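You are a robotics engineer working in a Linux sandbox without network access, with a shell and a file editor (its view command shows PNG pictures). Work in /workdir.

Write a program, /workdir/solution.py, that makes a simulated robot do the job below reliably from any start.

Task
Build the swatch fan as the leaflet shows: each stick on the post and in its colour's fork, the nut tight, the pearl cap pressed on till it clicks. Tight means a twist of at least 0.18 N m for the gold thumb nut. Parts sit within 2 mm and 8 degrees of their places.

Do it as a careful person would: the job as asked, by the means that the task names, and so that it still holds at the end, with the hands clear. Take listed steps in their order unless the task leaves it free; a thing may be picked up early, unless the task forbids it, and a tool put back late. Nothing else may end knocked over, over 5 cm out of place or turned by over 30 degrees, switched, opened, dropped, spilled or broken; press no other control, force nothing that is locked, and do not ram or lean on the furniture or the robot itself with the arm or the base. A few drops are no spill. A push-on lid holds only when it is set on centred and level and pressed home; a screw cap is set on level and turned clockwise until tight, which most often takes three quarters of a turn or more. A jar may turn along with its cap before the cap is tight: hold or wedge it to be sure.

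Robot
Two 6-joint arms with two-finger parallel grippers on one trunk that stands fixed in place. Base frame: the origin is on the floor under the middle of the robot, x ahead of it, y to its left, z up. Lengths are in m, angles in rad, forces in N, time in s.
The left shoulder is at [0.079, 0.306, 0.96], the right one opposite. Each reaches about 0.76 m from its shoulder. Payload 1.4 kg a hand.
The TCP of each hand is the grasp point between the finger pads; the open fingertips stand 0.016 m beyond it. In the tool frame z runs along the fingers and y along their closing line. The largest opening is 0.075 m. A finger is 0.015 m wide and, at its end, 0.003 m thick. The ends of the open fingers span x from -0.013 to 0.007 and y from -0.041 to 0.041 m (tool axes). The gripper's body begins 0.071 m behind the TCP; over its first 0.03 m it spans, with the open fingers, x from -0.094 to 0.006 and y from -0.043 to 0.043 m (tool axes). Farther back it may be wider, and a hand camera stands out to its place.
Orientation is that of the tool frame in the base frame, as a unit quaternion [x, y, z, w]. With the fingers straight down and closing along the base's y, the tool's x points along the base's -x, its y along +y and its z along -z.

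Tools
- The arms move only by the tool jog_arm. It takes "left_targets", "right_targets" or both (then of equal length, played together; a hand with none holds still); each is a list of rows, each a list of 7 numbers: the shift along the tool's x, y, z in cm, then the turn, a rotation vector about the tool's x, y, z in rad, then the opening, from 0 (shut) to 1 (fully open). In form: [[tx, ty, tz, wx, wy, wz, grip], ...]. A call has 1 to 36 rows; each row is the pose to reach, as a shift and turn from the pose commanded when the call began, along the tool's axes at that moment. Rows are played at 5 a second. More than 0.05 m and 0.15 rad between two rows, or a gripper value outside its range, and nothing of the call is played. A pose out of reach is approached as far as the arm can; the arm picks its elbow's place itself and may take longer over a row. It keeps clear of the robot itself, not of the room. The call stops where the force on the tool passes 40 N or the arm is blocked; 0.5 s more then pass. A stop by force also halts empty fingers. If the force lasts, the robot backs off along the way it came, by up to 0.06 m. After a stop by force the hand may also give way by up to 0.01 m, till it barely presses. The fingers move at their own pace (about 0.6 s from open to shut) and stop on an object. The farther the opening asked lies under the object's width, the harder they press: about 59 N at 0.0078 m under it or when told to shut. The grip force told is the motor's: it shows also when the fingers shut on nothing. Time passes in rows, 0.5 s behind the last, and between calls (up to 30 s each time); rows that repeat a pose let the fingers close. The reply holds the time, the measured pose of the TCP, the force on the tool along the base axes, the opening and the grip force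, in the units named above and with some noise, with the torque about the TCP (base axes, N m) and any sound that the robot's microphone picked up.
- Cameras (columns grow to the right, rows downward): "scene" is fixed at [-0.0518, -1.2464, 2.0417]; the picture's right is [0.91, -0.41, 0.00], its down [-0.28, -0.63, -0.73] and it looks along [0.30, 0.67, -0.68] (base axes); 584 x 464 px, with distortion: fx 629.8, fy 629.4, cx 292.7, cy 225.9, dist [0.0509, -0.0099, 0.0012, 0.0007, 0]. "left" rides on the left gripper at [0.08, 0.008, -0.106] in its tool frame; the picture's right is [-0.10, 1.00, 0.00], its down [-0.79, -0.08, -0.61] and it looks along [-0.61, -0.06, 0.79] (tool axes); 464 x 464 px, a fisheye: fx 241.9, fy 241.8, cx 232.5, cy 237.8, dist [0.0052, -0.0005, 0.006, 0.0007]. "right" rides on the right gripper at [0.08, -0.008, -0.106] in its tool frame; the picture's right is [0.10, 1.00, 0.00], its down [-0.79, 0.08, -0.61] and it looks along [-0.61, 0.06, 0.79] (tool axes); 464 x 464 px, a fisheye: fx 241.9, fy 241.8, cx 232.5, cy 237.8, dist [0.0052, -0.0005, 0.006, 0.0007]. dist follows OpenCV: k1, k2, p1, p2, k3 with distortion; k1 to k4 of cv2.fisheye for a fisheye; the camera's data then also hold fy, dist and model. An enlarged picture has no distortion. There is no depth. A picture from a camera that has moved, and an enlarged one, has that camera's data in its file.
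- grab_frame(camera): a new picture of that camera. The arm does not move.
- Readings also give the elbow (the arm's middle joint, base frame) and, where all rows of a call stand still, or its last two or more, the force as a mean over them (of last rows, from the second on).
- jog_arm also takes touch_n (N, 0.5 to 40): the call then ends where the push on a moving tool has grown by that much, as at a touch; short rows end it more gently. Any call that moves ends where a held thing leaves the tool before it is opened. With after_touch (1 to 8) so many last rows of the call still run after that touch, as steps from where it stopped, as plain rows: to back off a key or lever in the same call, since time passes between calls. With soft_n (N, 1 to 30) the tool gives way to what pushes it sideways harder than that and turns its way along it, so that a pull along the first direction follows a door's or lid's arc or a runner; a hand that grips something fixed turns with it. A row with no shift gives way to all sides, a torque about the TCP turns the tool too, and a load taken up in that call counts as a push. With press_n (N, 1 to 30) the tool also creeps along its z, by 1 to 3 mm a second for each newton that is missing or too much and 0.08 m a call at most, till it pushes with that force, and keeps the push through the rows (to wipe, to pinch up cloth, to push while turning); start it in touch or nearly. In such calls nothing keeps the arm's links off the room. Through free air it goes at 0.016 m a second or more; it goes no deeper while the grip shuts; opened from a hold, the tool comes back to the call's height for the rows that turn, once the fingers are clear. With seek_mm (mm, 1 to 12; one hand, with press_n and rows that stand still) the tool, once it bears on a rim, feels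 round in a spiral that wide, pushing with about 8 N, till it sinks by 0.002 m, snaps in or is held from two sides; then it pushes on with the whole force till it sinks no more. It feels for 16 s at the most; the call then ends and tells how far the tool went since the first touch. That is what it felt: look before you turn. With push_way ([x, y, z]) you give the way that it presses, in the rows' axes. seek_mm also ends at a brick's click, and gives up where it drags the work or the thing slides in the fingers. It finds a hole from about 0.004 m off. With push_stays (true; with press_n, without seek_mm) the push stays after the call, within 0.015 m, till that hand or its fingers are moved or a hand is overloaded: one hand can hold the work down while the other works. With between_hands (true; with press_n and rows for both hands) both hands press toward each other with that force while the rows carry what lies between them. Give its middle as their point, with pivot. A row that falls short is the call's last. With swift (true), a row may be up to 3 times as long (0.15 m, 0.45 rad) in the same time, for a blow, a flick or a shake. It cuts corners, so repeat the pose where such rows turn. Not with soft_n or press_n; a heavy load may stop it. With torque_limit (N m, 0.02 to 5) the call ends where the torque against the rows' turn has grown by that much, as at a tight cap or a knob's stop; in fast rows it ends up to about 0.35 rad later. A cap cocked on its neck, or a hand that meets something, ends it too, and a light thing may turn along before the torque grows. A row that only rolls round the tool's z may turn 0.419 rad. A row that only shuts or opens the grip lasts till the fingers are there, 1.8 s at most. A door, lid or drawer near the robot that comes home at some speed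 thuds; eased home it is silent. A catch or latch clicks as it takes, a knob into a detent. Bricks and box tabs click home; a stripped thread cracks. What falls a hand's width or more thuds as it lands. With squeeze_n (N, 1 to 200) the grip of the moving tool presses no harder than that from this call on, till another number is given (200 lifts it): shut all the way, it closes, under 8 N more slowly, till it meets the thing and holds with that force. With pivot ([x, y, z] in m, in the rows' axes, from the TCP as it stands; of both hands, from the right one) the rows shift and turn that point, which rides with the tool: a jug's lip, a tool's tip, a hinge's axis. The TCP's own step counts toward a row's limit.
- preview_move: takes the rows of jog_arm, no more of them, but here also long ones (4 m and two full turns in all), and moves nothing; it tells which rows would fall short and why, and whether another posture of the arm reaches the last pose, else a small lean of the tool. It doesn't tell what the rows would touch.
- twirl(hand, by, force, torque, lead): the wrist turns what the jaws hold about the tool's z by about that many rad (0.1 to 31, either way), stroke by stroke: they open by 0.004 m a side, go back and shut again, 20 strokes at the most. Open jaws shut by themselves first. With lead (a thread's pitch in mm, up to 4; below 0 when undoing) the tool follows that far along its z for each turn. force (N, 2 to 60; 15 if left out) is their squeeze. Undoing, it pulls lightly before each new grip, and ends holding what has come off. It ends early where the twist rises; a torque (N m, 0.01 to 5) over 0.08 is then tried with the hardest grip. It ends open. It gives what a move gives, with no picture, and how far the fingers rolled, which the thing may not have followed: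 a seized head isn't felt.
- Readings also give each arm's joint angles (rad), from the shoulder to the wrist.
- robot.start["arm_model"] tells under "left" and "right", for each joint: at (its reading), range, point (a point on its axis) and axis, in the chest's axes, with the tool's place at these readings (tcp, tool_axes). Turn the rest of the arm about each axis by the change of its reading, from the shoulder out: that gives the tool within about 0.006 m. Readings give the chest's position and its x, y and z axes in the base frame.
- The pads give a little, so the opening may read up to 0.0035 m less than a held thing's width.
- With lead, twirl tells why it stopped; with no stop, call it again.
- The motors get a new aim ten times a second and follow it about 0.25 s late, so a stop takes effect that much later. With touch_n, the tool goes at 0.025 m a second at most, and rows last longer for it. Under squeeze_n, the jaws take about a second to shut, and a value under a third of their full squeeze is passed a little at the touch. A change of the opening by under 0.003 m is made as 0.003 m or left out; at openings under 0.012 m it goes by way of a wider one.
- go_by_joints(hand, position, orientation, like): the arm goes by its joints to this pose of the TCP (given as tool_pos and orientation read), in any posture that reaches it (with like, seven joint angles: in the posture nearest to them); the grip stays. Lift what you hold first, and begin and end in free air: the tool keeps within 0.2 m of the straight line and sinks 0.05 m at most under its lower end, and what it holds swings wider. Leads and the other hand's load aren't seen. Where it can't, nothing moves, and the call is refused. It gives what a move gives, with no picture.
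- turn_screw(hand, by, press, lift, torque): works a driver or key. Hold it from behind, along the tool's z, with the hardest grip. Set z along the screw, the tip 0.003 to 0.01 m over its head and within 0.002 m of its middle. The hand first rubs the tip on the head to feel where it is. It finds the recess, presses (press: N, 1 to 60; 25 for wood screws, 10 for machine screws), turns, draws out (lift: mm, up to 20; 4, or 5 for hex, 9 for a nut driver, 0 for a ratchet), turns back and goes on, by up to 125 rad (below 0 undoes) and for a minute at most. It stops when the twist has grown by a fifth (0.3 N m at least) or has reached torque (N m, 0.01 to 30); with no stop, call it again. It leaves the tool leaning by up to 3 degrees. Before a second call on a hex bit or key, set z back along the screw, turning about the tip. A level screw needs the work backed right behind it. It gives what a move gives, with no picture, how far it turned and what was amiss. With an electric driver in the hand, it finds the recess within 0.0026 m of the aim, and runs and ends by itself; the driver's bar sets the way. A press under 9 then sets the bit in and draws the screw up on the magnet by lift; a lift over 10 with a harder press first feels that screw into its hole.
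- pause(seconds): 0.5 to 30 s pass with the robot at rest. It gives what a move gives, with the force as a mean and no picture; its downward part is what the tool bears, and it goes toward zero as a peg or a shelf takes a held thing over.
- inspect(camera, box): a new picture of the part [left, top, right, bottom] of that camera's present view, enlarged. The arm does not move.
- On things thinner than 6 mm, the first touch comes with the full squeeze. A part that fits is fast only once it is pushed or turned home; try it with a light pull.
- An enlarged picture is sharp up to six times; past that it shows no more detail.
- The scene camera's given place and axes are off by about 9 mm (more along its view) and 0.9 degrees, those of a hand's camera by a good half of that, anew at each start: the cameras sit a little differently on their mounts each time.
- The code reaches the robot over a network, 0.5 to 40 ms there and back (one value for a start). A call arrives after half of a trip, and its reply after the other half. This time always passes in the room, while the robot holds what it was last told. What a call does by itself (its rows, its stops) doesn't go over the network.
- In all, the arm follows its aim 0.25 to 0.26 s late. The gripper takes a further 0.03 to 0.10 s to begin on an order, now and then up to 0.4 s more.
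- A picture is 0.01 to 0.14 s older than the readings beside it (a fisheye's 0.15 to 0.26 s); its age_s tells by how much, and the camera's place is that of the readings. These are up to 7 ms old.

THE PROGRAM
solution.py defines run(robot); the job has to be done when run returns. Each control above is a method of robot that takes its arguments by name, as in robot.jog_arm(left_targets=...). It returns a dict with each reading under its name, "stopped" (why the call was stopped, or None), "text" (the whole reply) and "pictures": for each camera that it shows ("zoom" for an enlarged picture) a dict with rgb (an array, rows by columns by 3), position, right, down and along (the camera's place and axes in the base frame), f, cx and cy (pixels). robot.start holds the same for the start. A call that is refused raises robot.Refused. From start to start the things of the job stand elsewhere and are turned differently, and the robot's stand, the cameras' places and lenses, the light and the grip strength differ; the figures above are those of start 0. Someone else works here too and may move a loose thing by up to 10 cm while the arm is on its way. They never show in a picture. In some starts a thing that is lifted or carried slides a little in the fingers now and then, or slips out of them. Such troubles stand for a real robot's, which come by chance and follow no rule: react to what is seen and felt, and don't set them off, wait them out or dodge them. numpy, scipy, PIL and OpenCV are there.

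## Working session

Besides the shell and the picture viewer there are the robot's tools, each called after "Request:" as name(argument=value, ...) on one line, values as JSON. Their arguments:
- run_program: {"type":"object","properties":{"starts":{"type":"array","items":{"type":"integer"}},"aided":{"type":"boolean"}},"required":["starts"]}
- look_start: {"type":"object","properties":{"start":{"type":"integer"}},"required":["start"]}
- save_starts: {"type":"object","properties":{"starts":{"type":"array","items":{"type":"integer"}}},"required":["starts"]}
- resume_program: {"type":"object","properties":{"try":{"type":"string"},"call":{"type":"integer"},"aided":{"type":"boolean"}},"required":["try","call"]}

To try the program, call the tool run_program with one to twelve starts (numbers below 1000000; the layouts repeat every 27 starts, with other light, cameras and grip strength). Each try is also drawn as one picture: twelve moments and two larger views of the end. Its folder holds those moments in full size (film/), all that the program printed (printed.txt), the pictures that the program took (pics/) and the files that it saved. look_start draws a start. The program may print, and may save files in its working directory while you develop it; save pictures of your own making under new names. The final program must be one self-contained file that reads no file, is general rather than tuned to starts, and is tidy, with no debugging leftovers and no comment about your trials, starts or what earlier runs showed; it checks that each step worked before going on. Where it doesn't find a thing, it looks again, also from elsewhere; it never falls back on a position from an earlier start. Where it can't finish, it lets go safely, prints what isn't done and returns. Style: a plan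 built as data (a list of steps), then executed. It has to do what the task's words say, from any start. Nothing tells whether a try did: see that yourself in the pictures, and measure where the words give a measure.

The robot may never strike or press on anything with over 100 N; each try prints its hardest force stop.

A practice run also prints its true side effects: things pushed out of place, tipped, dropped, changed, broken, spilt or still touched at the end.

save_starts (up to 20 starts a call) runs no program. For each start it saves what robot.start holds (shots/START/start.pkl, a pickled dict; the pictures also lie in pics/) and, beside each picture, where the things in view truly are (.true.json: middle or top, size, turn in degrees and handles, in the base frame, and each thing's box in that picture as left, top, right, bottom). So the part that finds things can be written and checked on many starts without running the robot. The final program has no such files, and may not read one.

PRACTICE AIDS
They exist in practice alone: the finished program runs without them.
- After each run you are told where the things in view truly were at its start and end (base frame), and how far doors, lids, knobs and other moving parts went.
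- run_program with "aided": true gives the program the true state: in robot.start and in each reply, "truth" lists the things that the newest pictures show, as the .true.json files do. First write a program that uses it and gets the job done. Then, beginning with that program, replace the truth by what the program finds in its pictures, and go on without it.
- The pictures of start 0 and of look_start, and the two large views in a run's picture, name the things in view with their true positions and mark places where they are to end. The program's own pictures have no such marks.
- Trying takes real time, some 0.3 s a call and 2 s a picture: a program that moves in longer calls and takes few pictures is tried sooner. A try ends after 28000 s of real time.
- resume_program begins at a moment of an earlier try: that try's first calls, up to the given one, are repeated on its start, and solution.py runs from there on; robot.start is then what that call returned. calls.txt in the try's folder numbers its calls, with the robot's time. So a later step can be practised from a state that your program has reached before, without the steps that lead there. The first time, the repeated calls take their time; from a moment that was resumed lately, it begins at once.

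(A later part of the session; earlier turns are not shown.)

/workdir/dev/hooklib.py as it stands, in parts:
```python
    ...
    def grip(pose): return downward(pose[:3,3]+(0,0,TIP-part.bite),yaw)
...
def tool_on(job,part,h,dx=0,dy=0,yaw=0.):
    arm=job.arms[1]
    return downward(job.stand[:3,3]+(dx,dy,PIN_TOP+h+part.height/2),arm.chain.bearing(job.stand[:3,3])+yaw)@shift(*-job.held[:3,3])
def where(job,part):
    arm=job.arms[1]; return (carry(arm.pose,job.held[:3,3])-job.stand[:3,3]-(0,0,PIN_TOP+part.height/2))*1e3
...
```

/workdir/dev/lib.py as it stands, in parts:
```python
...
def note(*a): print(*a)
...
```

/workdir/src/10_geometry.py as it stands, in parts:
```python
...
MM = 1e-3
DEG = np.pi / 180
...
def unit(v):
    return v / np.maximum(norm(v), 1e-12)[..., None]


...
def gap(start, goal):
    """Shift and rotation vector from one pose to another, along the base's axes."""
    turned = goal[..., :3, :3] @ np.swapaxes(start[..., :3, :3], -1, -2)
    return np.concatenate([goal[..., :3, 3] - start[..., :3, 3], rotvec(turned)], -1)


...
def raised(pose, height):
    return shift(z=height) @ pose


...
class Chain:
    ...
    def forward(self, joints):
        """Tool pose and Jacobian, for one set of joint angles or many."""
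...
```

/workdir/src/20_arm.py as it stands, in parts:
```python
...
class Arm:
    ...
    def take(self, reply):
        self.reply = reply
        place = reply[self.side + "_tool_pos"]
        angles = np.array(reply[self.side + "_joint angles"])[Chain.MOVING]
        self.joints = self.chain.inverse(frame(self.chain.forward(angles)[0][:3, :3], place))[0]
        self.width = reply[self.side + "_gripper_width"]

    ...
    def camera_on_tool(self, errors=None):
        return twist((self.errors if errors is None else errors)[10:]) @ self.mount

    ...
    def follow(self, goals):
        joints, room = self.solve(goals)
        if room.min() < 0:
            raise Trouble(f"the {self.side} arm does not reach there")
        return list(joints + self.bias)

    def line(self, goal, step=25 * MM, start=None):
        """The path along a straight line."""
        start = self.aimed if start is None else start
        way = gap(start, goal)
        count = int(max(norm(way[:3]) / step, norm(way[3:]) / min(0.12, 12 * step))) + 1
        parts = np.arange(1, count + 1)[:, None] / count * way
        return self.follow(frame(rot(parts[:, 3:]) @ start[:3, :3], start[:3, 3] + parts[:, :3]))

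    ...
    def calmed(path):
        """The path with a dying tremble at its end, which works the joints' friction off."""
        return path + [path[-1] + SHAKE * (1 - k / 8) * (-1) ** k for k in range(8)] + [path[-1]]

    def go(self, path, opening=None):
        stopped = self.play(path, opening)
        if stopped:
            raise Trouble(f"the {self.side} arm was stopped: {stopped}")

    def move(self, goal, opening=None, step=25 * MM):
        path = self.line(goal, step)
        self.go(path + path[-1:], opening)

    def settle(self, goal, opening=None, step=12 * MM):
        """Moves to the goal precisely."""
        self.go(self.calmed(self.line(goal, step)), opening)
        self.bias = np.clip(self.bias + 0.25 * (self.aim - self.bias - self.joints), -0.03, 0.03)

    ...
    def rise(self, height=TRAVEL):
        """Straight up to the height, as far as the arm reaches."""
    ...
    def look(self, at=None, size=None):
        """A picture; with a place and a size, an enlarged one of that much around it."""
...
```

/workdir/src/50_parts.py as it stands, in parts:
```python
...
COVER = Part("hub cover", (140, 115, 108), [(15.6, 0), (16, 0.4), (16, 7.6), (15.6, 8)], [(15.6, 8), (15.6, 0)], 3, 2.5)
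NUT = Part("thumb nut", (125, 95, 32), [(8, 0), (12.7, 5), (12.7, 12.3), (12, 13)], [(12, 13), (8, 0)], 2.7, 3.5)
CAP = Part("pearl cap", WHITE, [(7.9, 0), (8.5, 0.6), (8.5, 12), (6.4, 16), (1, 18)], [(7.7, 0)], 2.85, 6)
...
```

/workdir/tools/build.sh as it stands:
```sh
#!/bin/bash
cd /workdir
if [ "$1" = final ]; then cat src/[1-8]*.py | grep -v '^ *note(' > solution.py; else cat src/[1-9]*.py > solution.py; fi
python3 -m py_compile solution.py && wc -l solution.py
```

View /workdir/m.png

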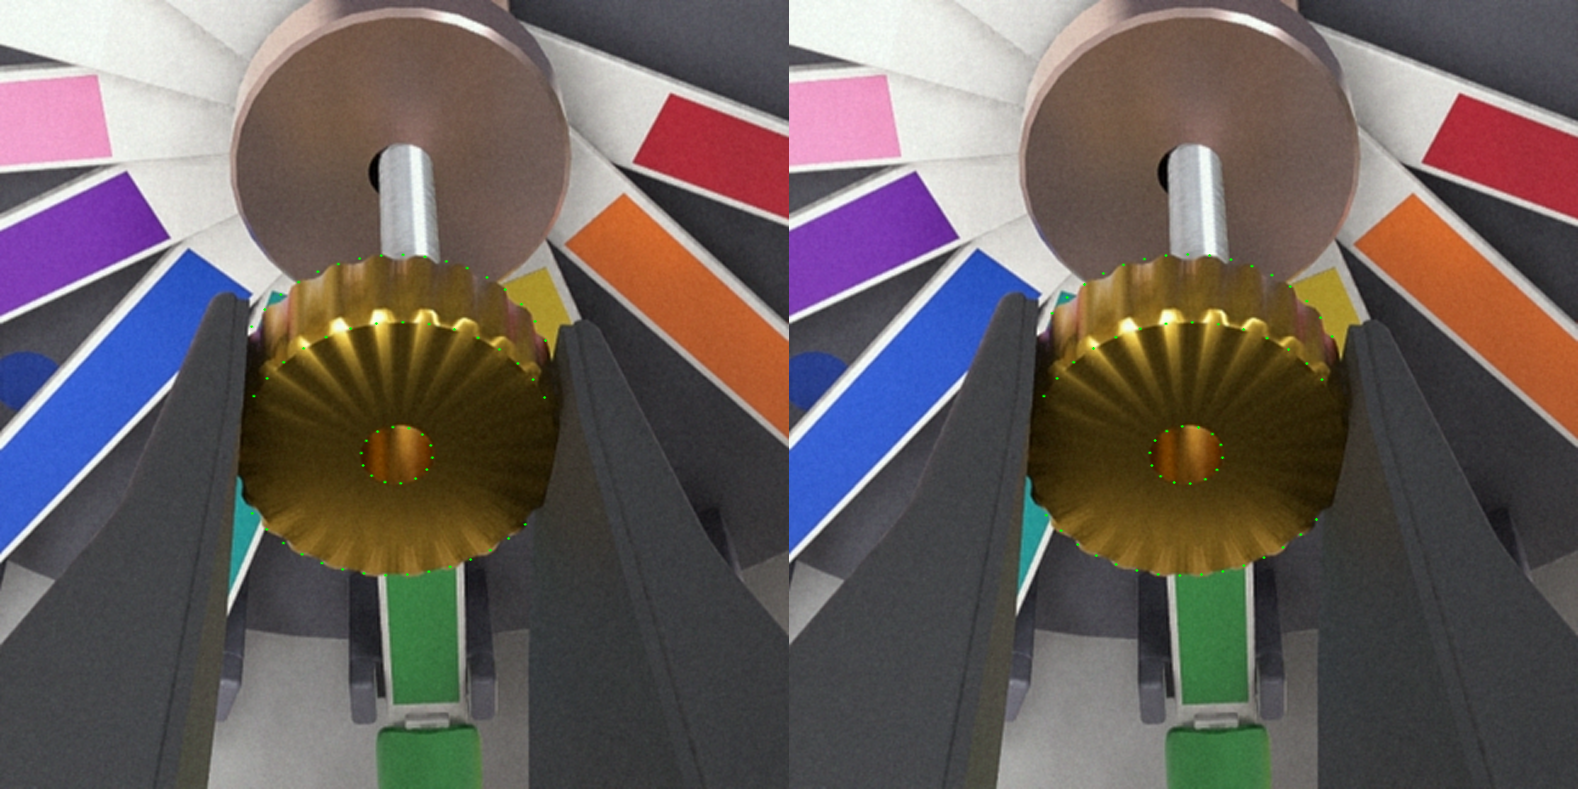

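```bash
cd /workdir; python3 - <<'E'
from tools.ed import sub
sub('50_parts.py',[('[(8, 0), (12.7, 5), (12.7, 12.3), (12, 13)], [(12, 13), (8, 0)], 2.7, 3.5)','[(8, 0), (13, 4.3), (13.3, 5.7), (13.3, 11.6), (12.6, 13)],\n           [(12.4, 13), (8, 0)], 2.85, 3.5)')])
E
tools/build.sh
cat > dev/hook.py <<'E'
exec(open('/workdir/dev/hooklib.py').read(),globals())
def truth(job,name):
    arm=job.arms[1]; arm.look(job.stand[:3,3]+(0,0,.07),.08); note('truth',[(t['centre'],t['tilt'],t['yaw']) for t in _LOG[-1][2]['truth'] if t['name']==name or 'stand' in t['name']])
def nut(job):
    arm=job.arms[1]; part=NUT
    s=unit(job.held[:3,3]-arm.camera_on_tool()[:3,3]); job.held[:3,3]+=s*3.25*MM/s[2]; note(job.held[:3,3]*1e3)
    for dx,dy in ((0,-.4),(0,-.4),(0,-.4)):
        arm.settle(tool_on(job,part,.005,dx*MM,dy*MM)); w=where(job,part); arm.go(arm.calmed(arm.line(tool_on(job,part,-.009,dx*MM,dy*MM),3*MM))); note('hover',w,'end',where(job,part),arm.reply['right_ft_force'])
        truth(job,'gold thumb nut')
        if where(job,part)[2]<-.7: break
def turnit(job):
    arm=job.arms[1]; part=NUT
    for yaw in (-.4,-.8,-1.2,-1.6):
        arm.move(tool_on(job,part,-.009,0,-.4*MM,yaw)); note('yaw',yaw,where(job,part),arm.reply['right_ft_force'],arm.reply['right_wrist_torque'])
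    truth(job,'gold thumb nut')
    arm.move(tool_on(job,part,.008,0,-.4*MM,yaw),step=4*MM); note('pull',where(job,part),arm.reply['right_ft_force'])
    truth(job,'gold thumb nut')
    arm.grip(40*MM); arm.rise();truth(job,'gold thumb nut')
def plan(j):
    j.__dict__=_STATE['resumed'].__dict__
    return [('nut',nut,j),('turn',turnit,j)]
E
echo /workdir/runs/018_start6/snap_0396_651.70.pkl > dev/resume.txt
```

```text
1575 solution.py
```

Request:
resume_program(try="018_start6", call=396, aided=true)

```text
start 6: the program ran to its end; ended at 652 s after 0 calls; force stops 0; side effects: sf nut is still touched; picture: runs/019_start6/film.png
truly, at the start (base frame, m): swatch fan stand middle [0.412, -0.019, 0.778], turned -104.0 degrees; red swatch stick middle [0.442, 0.196, 0.762], turned -91.0 degrees; orange swatch stick middle [0.469, -0.268, 0.762], turned -92.0 degrees; yellow swatch stick middle [0.443, 0.276, 0.762], turned -91.0 degrees; green swatch stick middle [0.47, -0.228, 0.762], turned -92.0 degrees; teal swatch stick middle [0.442, 0.156, 0.762], turned -91.0 degrees; blue swatch stick middle [0.466, -0.347, 0.762], turned -92.0 degrees; purple swatch stick middle [0.444, 0.316, 0.762], turned -91.0 degrees; pink swatch stick middle [0.467, -0.307, 0.762], turned -92.0 degrees; white swatch stick middle [0.471, -0.188, 0.762], turned -92.0 degrees; black swatch stick middle [0.443, 0.236, 0.762], turned -91.0 degrees; hub cover middle [0.376, -0.204, 0.752], turned -92.0 degrees; gold thumb nut middle [0.374, -0.264, 0.754], turned -92.0 degrees; pearl cap middle [0.372, -0.324, 0.757], turned -92.0 degrees; stick board middle [0.451, 0.236, 0.75], turned -91.0 degrees; black powder jar middle [0.546, -0.54, 0.761], turned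 -90.0 degrees
truly, at the end (base frame, m): swatch fan stand middle [0.383, -0.004, 0.778], turned -72.0 degrees; red swatch stick middle [0.357, 0.046, 0.764], turned 27.0 degrees; orange swatch stick middle [0.378, 0.053, 0.766], turned 5.0 degrees; yellow swatch stick middle [0.4, 0.051, 0.768], turned -17.0 degrees; green swatch stick middle [0.419, 0.041, 0.77], turned -38.0 degrees; teal swatch stick middle [0.433, 0.023, 0.772], turned -61.0 degrees; blue swatch stick middle [0.44, 0.004, 0.774], turned -83.0 degrees; purple swatch stick middle [0.438, -0.019, 0.776], turned -105.0 degrees; pink swatch stick middle [0.429, -0.039, 0.778], turned -127.0 degrees; white swatch stick middle [0.412, -0.053, 0.78], turned -149.0 degrees; black swatch stick middle [0.392, -0.06, 0.782], turned -171.0 degrees; hub cover middle [0.384, -0.004, 0.788], turned -48.0 degrees; gold thumb nut middle [0.385, -0.001, 0.826], turned -48.0 degrees; pearl cap middle [0.372, -0.324, 0.757], turned -92.0 degrees; stick board middle [0.451, 0.236, 0.75], turned -91.0 degrees; nut and stick board middle [0.452, -0.267, 0.75], turned -92.0 degrees
 "solution.py", line 1517, in run
    step(*arguments)
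    ~~~~^^^^^^^^^^^^
  File "<string>", line 6, in nut
  File "solution.py", line 1535, in note
    if a[0] == 'DONE':
       ^^^^^^^^^^^^^^
ValueError: The truth value of an array with more than one element is ambiguous. Use a.any() or a.all()
```

```bash
cd /workdir; cat runs/019_start6/out.txt; ls runs/019_start6 | grep snap
```

```text
[0/-1] Traceback (most recent call last):
  File "solution.py", line 1570, in run
    _run(rec)
    ~~~~^^^^^
  File "solution.py", line 1517, in run
    step(*arguments)
    ~~~~^^^^^^^^^^^^
  File "<string>", line 6, in nut
  File "solution.py", line 1535, in note
    if a[0] == 'DONE':
       ^^^^^^^^^^^^^^
ValueError: The truth value of an array with more than one element is ambiguous. Use a.any() or a.all()

[0/-1] END real 0.07047 cpu 0.5479
```

```bash
cd /workdir; sed -i "s/if a\[0\] == 'DONE':/if isinstance(a[0], str) and a[0] == 'DONE':/" src/90_dev.py; tools/build.sh
```

```text
1575 solution.py
```

Request:
resume_program(try="018_start6", call=396, aided=true)

```text
start 6: the program ran to its end; ended at 672 s after 14 calls; force stops 0; side effects: none; picture: runs/020_start6/film.png
truly, at the start (base frame, m): swatch fan stand middle [0.412, -0.019, 0.778], turned -104.0 degrees; red swatch stick middle [0.442, 0.196, 0.762], turned -91.0 degrees; orange swatch stick middle [0.469, -0.268, 0.762], turned -92.0 degrees; yellow swatch stick middle [0.443, 0.276, 0.762], turned -91.0 degrees; green swatch stick middle [0.47, -0.228, 0.762], turned -92.0 degrees; teal swatch stick middle [0.442, 0.156, 0.762], turned -91.0 degrees; blue swatch stick middle [0.466, -0.347, 0.762], turned -92.0 degrees; purple swatch stick middle [0.444, 0.316, 0.762], turned -91.0 degrees; pink swatch stick middle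 [0.467, -0.307, 0.762], turned -92.0 degrees; white swatch stick middle [0.471, -0.188, 0.762], turned -92.0 degrees; black swatch stick middle [0.443, 0.236, 0.762], turned -91.0 degrees; hub cover middle [0.376, -0.204, 0.752], turned -92.0 degrees; gold thumb nut middle [0.374, -0.264, 0.754], turned -92.0 degrees; pearl cap middle [0.372, -0.324, 0.757], turned -92.0 degrees; stick board middle [0.451, 0.236, 0.75], turned -91.0 degrees; black powder jar middle [0.546, -0.54, 0.761], turned -90.0 degrees
truly, at the end (base frame, m): swatch fan stand middle [0.383, -0.004, 0.778], turned -72.0 degrees; red swatch stick middle [0.357, 0.046, 0.764], turned 27.0 degrees; orange swatch stick middle [0.378, 0.053, 0.766], turned 5.0 degrees; yellow swatch stick middle [0.4, 0.051, 0.768], turned -17.0 degrees; green swatch stick middle [0.419, 0.041, 0.77], turned -38.0 degrees; teal swatch stick middle [0.433, 0.023, 0.772], turned -61.0 degrees; blue swatch stick middle [0.44, 0.004, 0.774], turned -83.0 degrees; purple swatch stick middle [0.438, -0.019, 0.776], turned -105.0 degrees; pink swatch stick middle [0.429, -0.039, 0.778], turned -127.0 degrees; white swatch stick middle [0.412, -0.053, 0.78], turned -149.0 degrees; black swatch stick middle [0.392, -0.06, 0.782], turned -171.0 degrees; hub cover middle [0.384, -0.004, 0.788], turned -46.0 degrees; gold thumb nut middle [0.345, -0.05, 0.756], turned 53.0 degrees; pearl cap middle [0.372, -0.324, 0.757], turned -92.0 degrees; nut and stick board middle [0.452, -0.267, 0.75], turned -92.0 degrees; stick board middle [0.451, 0.236, 0.75], turned -91.0 degrees
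```

```bash
cd /workdir; cat runs/020_start6/out.txt; ls runs/020_start6 | grep snap
```

```text
[0/-1] [-1.56  0.52 14.42]
[2/-1] hover [-0.12 -0.5   4.73] end [-1.15 -0.29 -9.21] [-3.1, -1.4, 0.0]
[3/0] truth [([0.383, -0.004, 0.778], 0, -72.0), ([0.384, -0.003, 0.813], 1, -48.0)]
[3/0] DONE nut
[4/0] yaw -0.4 [ -0.63  -1.14 -12.7 ] [1.2, 1.1, -0.3] [-0.03, 0.01, 0.03]
[5/0] yaw -0.8 [ -0.15  -0.15 -11.92] [1.5, 1.9, -0.6] [-0.05, 0.0, -0.03]
[6/0] yaw -1.2 [ -0.64   0.68 -11.34] [2.4, 0.8, -0.6] [-0.02, 0.03, 0.0]
[7/0] yaw -1.6 [ -0.25   0.27 -12.03] [0.0, 0.9, -0.7] [0.02, 0.01, 0.03]
[8/1] truth [([0.383, -0.004, 0.778], 0, -72.0), ([0.383, -0.004, 0.81], 1, -140.0)]
[9/1] pull [-1.   -0.59  2.42] [0.5, -0.2, -0.8]
[10/2] truth [([0.383, -0.004, 0.778], 0, -72.0), ([0.382, -0.004, 0.824], 1, -140.0)]
[13/3] truth [([0.383, -0.004, 0.778], 0, -72.0), ([0.345, -0.05, 0.756], 180, 53.0)]
[13/3] DONE turn
[14/3] END real 79.14 cpu 0.6327
snap_0399_0.00.pkl
snap_0409_0.00.pkl
```

```bash
cd /workdir; cat >> dev/hooklib.py <<'E'
def truth(job,name):
    arm=job.arms[1]; arm.look(job.stand[:3,3]+(0,0,.06),.08); note('truth',[(t['centre'],t['tilt'],t['yaw']) for t in _LOG[-1][2]['truth'] if t['name']==name or 'stand' in t['name']])
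def state(job,part,tag):
    arm=job.arms[1]; note(tag,where(job,part),'yaw lag %.1f'%(gap(arm.pose,arm.aimed)[5]/DEG),'roll lag %.1f'%((arm.aim-arm.bias-arm.joints)[5]/DEG),arm.reply['right_ft_force'],arm.reply['right_wrist_torque'],'w',arm.width)
E
cat > dev/hook.py <<'E'
exec(open('/workdir/dev/hooklib.py').read(),globals())
def low(job):
    arm=job.arms[1]; part=NUT
    arm.move(tool_on(job,part,-.010,0,0,1.2))
    for h in (-16,-22,-28,-31):
        arm.settle(tool_on(job,part,h*MM,0,0,1.2),step=3*MM); state(job,part,h)
    truth(job,'gold thumb nut')
def turnit(job):
    arm=job.arms[1]; part=NUT
    for stroke in range(4):
        for yaw in (.6,0,-.6,-1.2):
            arm.move(tool_on(job,part,-.031,0,0,yaw)); state(job,part,f'yaw {yaw}')
            if abs(arm.reply['right_wrist_torque'][2])>.15: truth(job,'gold thumb nut'); return
        truth(job,'gold thumb nut')
        h=where(job,part)[2]*MM
        arm.move(tool_on(job,part,h+.003,0,0,yaw)); arm.grip(38*MM); arm.settle(tool_on(job,part,h,0,0,1.2)); state(job,part,'back'); arm.grip(0); state(job,part,'grip')
def plan(j):
    j.__dict__=_STATE['resumed'].__dict__
    return [('low',low,j),('turn',turnit,j)]
E
echo /workdir/runs/020_start6/snap_0399_0.00.pkl > dev/resume.txt
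```

```text
(no output)
```

Request:
resume_program(try="020_start6", call=399, aided=true)

```text
start 6: the program ran to its end; ended at 749 s after 44 calls; force stops 0; side effects: sf cover is still touched; picture: runs/021_start6/film.png
truly, at the start (base frame, m): swatch fan stand middle [0.412, -0.019, 0.778], turned -104.0 degrees; red swatch stick middle [0.442, 0.196, 0.762], turned -91.0 degrees; orange swatch stick middle [0.469, -0.268, 0.762], turned -92.0 degrees; yellow swatch stick middle [0.443, 0.276, 0.762], turned -91.0 degrees; green swatch stick middle [0.47, -0.228, 0.762], turned -92.0 degrees; teal swatch stick middle [0.442, 0.156, 0.762], turned -91.0 degrees; blue swatch stick middle [0.466, -0.347, 0.762], turned -92.0 degrees; purple swatch stick middle [0.444, 0.316, 0.762], turned -91.0 degrees; pink swatch stick middle [0.467, -0.307, 0.762], turned -92.0 degrees; white swatch stick middle [0.471, -0.188, 0.762], turned -92.0 degrees; black swatch stick middle [0.443, 0.236, 0.762], turned -91.0 degrees; hub cover middle [0.376, -0.204, 0.752], turned -92.0 degrees; gold thumb nut middle [0.374, -0.264, 0.754], turned -92.0 degrees; pearl cap middle [0.372, -0.324, 0.757], turned -92.0 degrees; stick board middle [0.451, 0.236, 0.75], turned -91.0 degrees; black powder jar middle [0.546, -0.54, 0.761], turned -90.0 degrees
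truly, at the end (base frame, m): swatch fan stand middle [0.279, -0.426, 0.888], turned 159.0 degrees; red swatch stick middle [0.335, -0.437, 0.875], turned -102.0 degrees; orange swatch stick middle [0.327, -0.457, 0.876], turned -123.0 degrees; yellow swatch stick middle [0.312, -0.473, 0.877], turned -146.0 degrees; green swatch stick middle [0.292, -0.481, 0.878], turned -167.0 degrees; teal swatch stick middle [0.27, -0.481, 0.88], turned 170.0 degrees; blue swatch stick middle [0.25, -0.474, 0.882], turned 149.0 degrees; purple swatch stick middle [0.233, -0.459, 0.884], turned 126.0 degrees; pink swatch stick middle [0.224, -0.44, 0.887], turned 105.0 degrees; white swatch stick middle [0.223, -0.419, 0.889], turned 83.0 degrees; black swatch stick middle [0.23, -0.398, 0.892], turned 61.0 degrees; hub cover middle [0.279, -0.426, 0.902], turned 133.0 degrees; gold thumb nut middle [0.279, -0.427, 0.912], turned -21.0 degrees; pearl cap middle [0.372, -0.324, 0.757], turned -92.0 degrees; nut and stick board middle [0.452, -0.267, 0.75], turned -92.0 degrees; stick board middle [0.451, 0.236, 0.75], turned -91.0 degrees
```

```bash
cd /workdir; cat runs/021_start6/out.txt; ls runs/021_start6 | grep snap
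```

```text
[2/0] -16 [ -0.7   -0.56 -17.48] yaw lag 0.0 roll lag -0.0 [-0.4, -0.5, -1.5] [-0.02, 0.0, -0.02] w 0.0248
[3/0] -22 [ -0.34  -0.43 -17.72] yaw lag -0.2 roll lag 0.1 [0.6, 0.8, 1.0] [-0.05, 0.12, 0.03] w 0.0248
[4/0] -28 [  0.31  -1.13 -18.32] yaw lag -0.0 roll lag -0.0 [-1.2, -0.5, 3.6] [-0.02, 0.07, 0.01] w 0.0248
[5/0] -31 [  0.12  -0.93 -18.62] yaw lag 0.3 roll lag -0.3 [0.4, 0.6, 6.1] [0.02, 0.06, 0.01] w 0.0248
[6/1] truth [([0.383, -0.004, 0.778], 0, -72.0), ([0.383, -0.004, 0.803], 0, 20.0)]
[6/1] DONE low
[7/1] yaw 0.6 [ -0.22  -0.51 -19.53] yaw lag -0.7 roll lag 0.6 [-1.8, -1.4, 5.0] [0.12, 0.16, 0.07] w 0.0248
[8/1] yaw 0 [ -0.54   0.41 -19.21] yaw lag -0.6 roll lag 0.4 [1.1, 2.1, 5.8] [-0.08, 0.13, 0.03] w 0.0248
[9/1] yaw -0.6 [ -0.79   0.54 -19.88] yaw lag -0.5 roll lag 0.4 [1.1, -0.4, 6.5] [-0.03, 0.07, 0.0] w 0.0248
[10/1] yaw -1.2 [ -0.41   0.65 -20.07] yaw lag -0.5 roll lag 0.4 [-0.4, -1.7, 6.0] [-0.15, -0.01, 0.03] w 0.0248
[11/2] truth [([0.383, -0.004, 0.778], 0, -72.0), ([0.383, -0.004, 0.803], 0, -117.0)]
[14/2] back [  0.4   -0.21 -27.27] yaw lag 0.0 roll lag 0.0 [0.4, -0.3, -0.4] [0.0, 0.03, -0.01] w 0.0377
[15/2] grip [ -0.33  -0.33 -26.27] yaw lag -0.0 roll lag 0.0 [0.7, 0.1, 0.5] [-0.01, 0.01, -0.01] w 0.0245
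[16/2] yaw 0.6 [ -0.34  -0.5  -27.39] yaw lag -0.9 roll lag 0.9 [-1.3, -1.3, 1.8] [0.13, 0.07, 0.01] w 0.0245
[17/2] yaw 0 [ -0.45   0.15 -27.76] yaw lag -0.8 roll lag 0.7 [0.0, -0.7, 2.1] [0.11, 0.33, 0.06] w 0.0245
[18/2] yaw -0.6 [ -0.44   0.68 -27.85] yaw lag -1.2 roll lag 1.1 [1.4, 0.2, 3.2] [-0.01, 0.1, 0.05] w 0.0245
[19/2] yaw -1.2 [ -0.15   0.48 -27.74] yaw lag -1.4 roll lag 1.4 [-0.6, 0.0, 2.0] [0.13, -0.15, 0.04] w 0.0245
[20/3] truth [([0.383, -0.004, 0.778], 0, -72.0), ([0.383, -0.004, 0.803], 0, 109.0)]
[23/3] back [ -0.99  -0.21 -33.88] yaw lag 0.0 roll lag -0.0 [0.0, 1.1, 0.3] [-0.02, 0.0, -0.01] w 0.0384
[24/3] grip [ -0.79  -0.21 -33.89] yaw lag 0.0 roll lag 0.0 [0.7, -0.4, -0.9] [0.02, 0.03, 0.0] w 0.0309
[25/3] yaw 0.6 [ -1.04   1.99 -30.58] yaw lag -0.3 roll lag 0.1 [1.1, 0.4, -0.3] [-0.03, 0.01, -0.01] w 0.0309
[26/3] yaw 0 [ -0.37   0.25 -33.26] yaw lag -0.2 roll lag 0.1 [-0.9, -0.1, 0.0] [0.01, 0.0, 0.03] w 0.0309
[27/3] yaw -0.6 [ -0.49   0.25 -34.83] yaw lag -0.4 roll lag 0.3 [2.2, 2.3, -0.5] [-0.02, 0.03, 0.0] w 0.0309
[28/3] yaw -1.2 [ -1.2    0.22 -35.09] yaw lag -0.4 roll lag 0.3 [-2.3, -0.8, 0.2] [0.03, 0.01, 0.05] w 0.0309
[29/4] truth [([0.383, -0.004, 0.778], 0, -72.0), ([0.383, -0.004, 0.803], 0, 108.0)]
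[32/4] back [ -0.47  -0.5  -38.8 ] yaw lag -0.0 roll lag 0.0 [0.0, 0.4, -0.3] [0.02, 0.0, 0.05] w 0.0377
[33/4] grip [ -0.37  -0.5  -38.9 ] yaw lag -0.0 roll lag 0.0 [-0.1, 0.3, 0.9] [-0.02, -0.02, 0.02] w 0.0303
[34/4] yaw 0.6 [ -1.01  -0.39 -35.41] yaw lag -0.5 roll lag 0.5 [-0.7, -0.7, -2.0] [0.0, 0.06, -0.03] w 0.0303
[35/4] yaw 0 [ -0.69   0.25 -35.83] yaw lag -0.3 roll lag 0.2 [-0.3, -0.2, -1.8] [0.0, 0.01, 0.0] w 0.0303
[36/4] yaw -0.6 [ -1.19   1.22 -36.23] yaw lag -0.5 roll lag 0.2 [0.7, 0.9, 0.3] [-0.03, 0.03, 0.0] w 0.0303
[37/4] yaw -1.2 [ -0.59   0.85 -35.99] yaw lag -0.4 roll lag 0.3 [0.7, -0.2, 0.0] [-0.02, -0.04, 0.01] w 0.0303
[38/5] truth [([0.383, -0.004, 0.778], 0, -72.0), ([0.383, -0.004, 0.803], 0, 108.0)]
[41/5] back [ -0.44  -0.36 -38.48] yaw lag 0.1 roll lag -0.1 [0.4, 0.6, 1.0] [0.01, 0.01, 0.0] w 0.0381
[42/5] grip [ -0.54   0.13 -37.3 ] yaw lag 0.1 roll lag -0.1 [-0.5, -0.9, 0.2] [0.02, 0.02, 0.0] w 0.0309
[42/5] DONE turn
[44/5] END real 546.5 cpu 1.137
snap_0405_0.00.pkl
snap_0441_743.20.pkl
```

```bash
cd /workdir; cat >> dev/hooklib.py <<'E'
def sync(job,goal):
    arm=job.arms[1]; arm.aim=arm.follow(goal[None])[0]; P=arm.chain.forward(arm.aim)[0]
    arm.take(job.robot.go_by_joints(hand='right',position=P[:3,3].tolist(),orientation=Rotation.from_matrix(P[:3,:3]).as_quat().tolist(),like=list(arm.reply['right_joint angles'])))
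E
cat > dev/hook.py <<'E'
exec(open('/workdir/dev/hooklib.py').read(),globals())
def tw(job):
    arm=job.arms[1]; part=NUT; arm.bias[:]=0
    arm.go(arm.calmed(arm.line(tool_on(job,part,-.021,0,0,1.2)))); state(job,part,'before')
    for k in range(3):
        arm.take(job.robot.twirl(hand='right',by=19,force=20,torque=.3,lead=.8)); state(job,part,'twirled'); note(arm.reply['time'],arm.reply['right_joint angles'])
        truth(job,'gold thumb nut')
        if 'twist' in arm.reply['text']: break
    arm.opening=arm.width
    sync(job,raised(arm.pose,.04)); state(job,part,'synced'); truth(job,'gold thumb nut')
def plan(j):
    j.__dict__=_STATE['resumed'].__dict__
    return [('tw',tw,j)]
E
echo /workdir/runs/021_start6/snap_0405_0.00.pkl > dev/resume.txt
```

```text
(no output)
```

Request:
resume_program(try="021_start6", call=405, aided=true)

```text
start 6: the program ran to its end; ended at 916 s after 11 calls; force stops 0; side effects: none; picture: runs/022_start6/film.png
truly, at the start (base frame, m): swatch fan stand middle [0.412, -0.019, 0.778], turned -104.0 degrees; red swatch stick middle [0.442, 0.196, 0.762], turned -91.0 degrees; orange swatch stick middle [0.469, -0.268, 0.762], turned -92.0 degrees; yellow swatch stick middle [0.443, 0.276, 0.762], turned -91.0 degrees; green swatch stick middle [0.47, -0.228, 0.762], turned -92.0 degrees; teal swatch stick middle [0.442, 0.156, 0.762], turned -91.0 degrees; blue swatch stick middle [0.466, -0.347, 0.762], turned -92.0 degrees; purple swatch stick middle [0.444, 0.316, 0.762], turned -91.0 degrees; pink swatch stick middle [0.467, -0.307, 0.762], turned -92.0 degrees; white swatch stick middle [0.471, -0.188, 0.762], turned -92.0 degrees; black swatch stick middle [0.443, 0.236, 0.762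], turned -91.0 degrees; hub cover middle [0.376, -0.204, 0.752], turned -92.0 degrees; gold thumb nut middle [0.374, -0.264, 0.754], turned -92.0 degrees; pearl cap middle [0.372, -0.324, 0.757], turned -92.0 degrees; stick board middle [0.451, 0.236, 0.75], turned -91.0 degrees; black powder jar middle [0.546, -0.54, 0.761], turned -90.0 degrees
truly, at the end (base frame, m): swatch fan stand middle [0.383, -0.004, 0.778], turned -72.0 degrees; red swatch stick middle [0.357, 0.047, 0.764], turned 27.0 degrees; orange swatch stick middle [0.378, 0.053, 0.766], turned 5.0 degrees; yellow swatch stick middle [0.4, 0.051, 0.768], turned -17.0 degrees; green swatch stick middle [0.419, 0.04, 0.77], turned -38.0 degrees; teal swatch stick middle [0.433, 0.023, 0.772], turned -61.0 degrees; blue swatch stick middle [0.44, 0.003, 0.774], turned -82.0 degrees; purple swatch stick middle [0.438, -0.019, 0.776], turned -105.0 degrees; pink swatch stick middle [0.429, -0.038, 0.778], turned -127.0 degrees; white swatch stick middle [0.412, -0.053, 0.78], turned -149.0 degrees; black swatch stick middle [0.392, -0.06, 0.782], turned -171.0 degrees; hub cover middle [0.383, -0.004, 0.788], turned 142.0 degrees; gold thumb nut middle [0.383, -0.004, 0.802], turned 32.0 degrees; pearl cap middle [0.372, -0.324, 0.757], turned -92.0 degrees; nut and stick board middle [0.452, -0.267, 0.75], turned -92.0 degrees; stick board middle [0.451, 0.236, 0.75], turned -91.0 degrees
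```

```bash
cd /workdir; cat runs/022_start6/out.txt; ls runs/022_start6 | grep snap
```

```text
[1/0] before [  0.19  -0.91 -17.91] yaw lag 0.1 roll lag -0.1 [-1.1, -0.7, 1.8] [0.09, -0.09, 0.02] w 0.0248
[2/0]    >> twirl  fingers rolled: 10.245 | strokes: 5
[2/0] twirled [  1.35  -2.47 -29.11] yaw lag 167.0 roll lag -156.4 [0.4, 0.7, -0.3] [0.02, 0.01, -0.03] w 0.0748
[2/0] 750.9 [0.66, 0.768, 0.0, 1.454, 0.915, 1.611, 1.651]
[3/1] truth [([0.383, -0.004, 0.778], 0, -72.0), ([0.383, -0.004, 0.802], 0, 32.0)]
[4/1]    >> twirl  fingers rolled: 6.58 | strokes: 4
[4/1] twirled [  2.89  -1.99 -31.42] yaw lag 163.6 roll lag -153.3 [-0.9, -0.1, 1.6] [-0.02, 0.0, 0.0] w 0.0748
[4/1] 827.2 [0.663, 0.782, 0.0, 1.433, 0.918, 1.625, 1.595]
[5/2] truth [([0.383, -0.004, 0.778], 0, -72.0), ([0.383, -0.004, 0.802], 0, 32.0)]
[6/2]    >> twirl the grip shut on nothing fingers rolled: 4.468 | strokes: 3 | stopped: the grip shut on nothing
[6/2] twirled [ 26.76   3.63 -44.12] yaw lag 80.1 roll lag -73.1 [1.1, 0.4, 0.8] [0.01, -0.03, -0.02] w 0
[6/2] 910.1 [0.723, 1.061, 0.0, 0.955, 1.096, 1.639, 0.197]
[7/3] truth [([0.383, -0.004, 0.778], 0, -72.0), ([0.383, -0.004, 0.802], 0, 32.0)]
[8/3] synced [26.1   2.3  -9.84] yaw lag -0.1 roll lag 0.1 [-0.8, -1.2, -0.5] [0.02, -0.03, 0.05] w 0
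[9/4] truth [([0.383, -0.004, 0.778], 0, -72.0), ([0.383, -0.004, 0.802], 0, 32.0)]
[9/4] DONE tw
[11/4] END real 777.7 cpu 1.155
snap_0414_0.00.pkl
```

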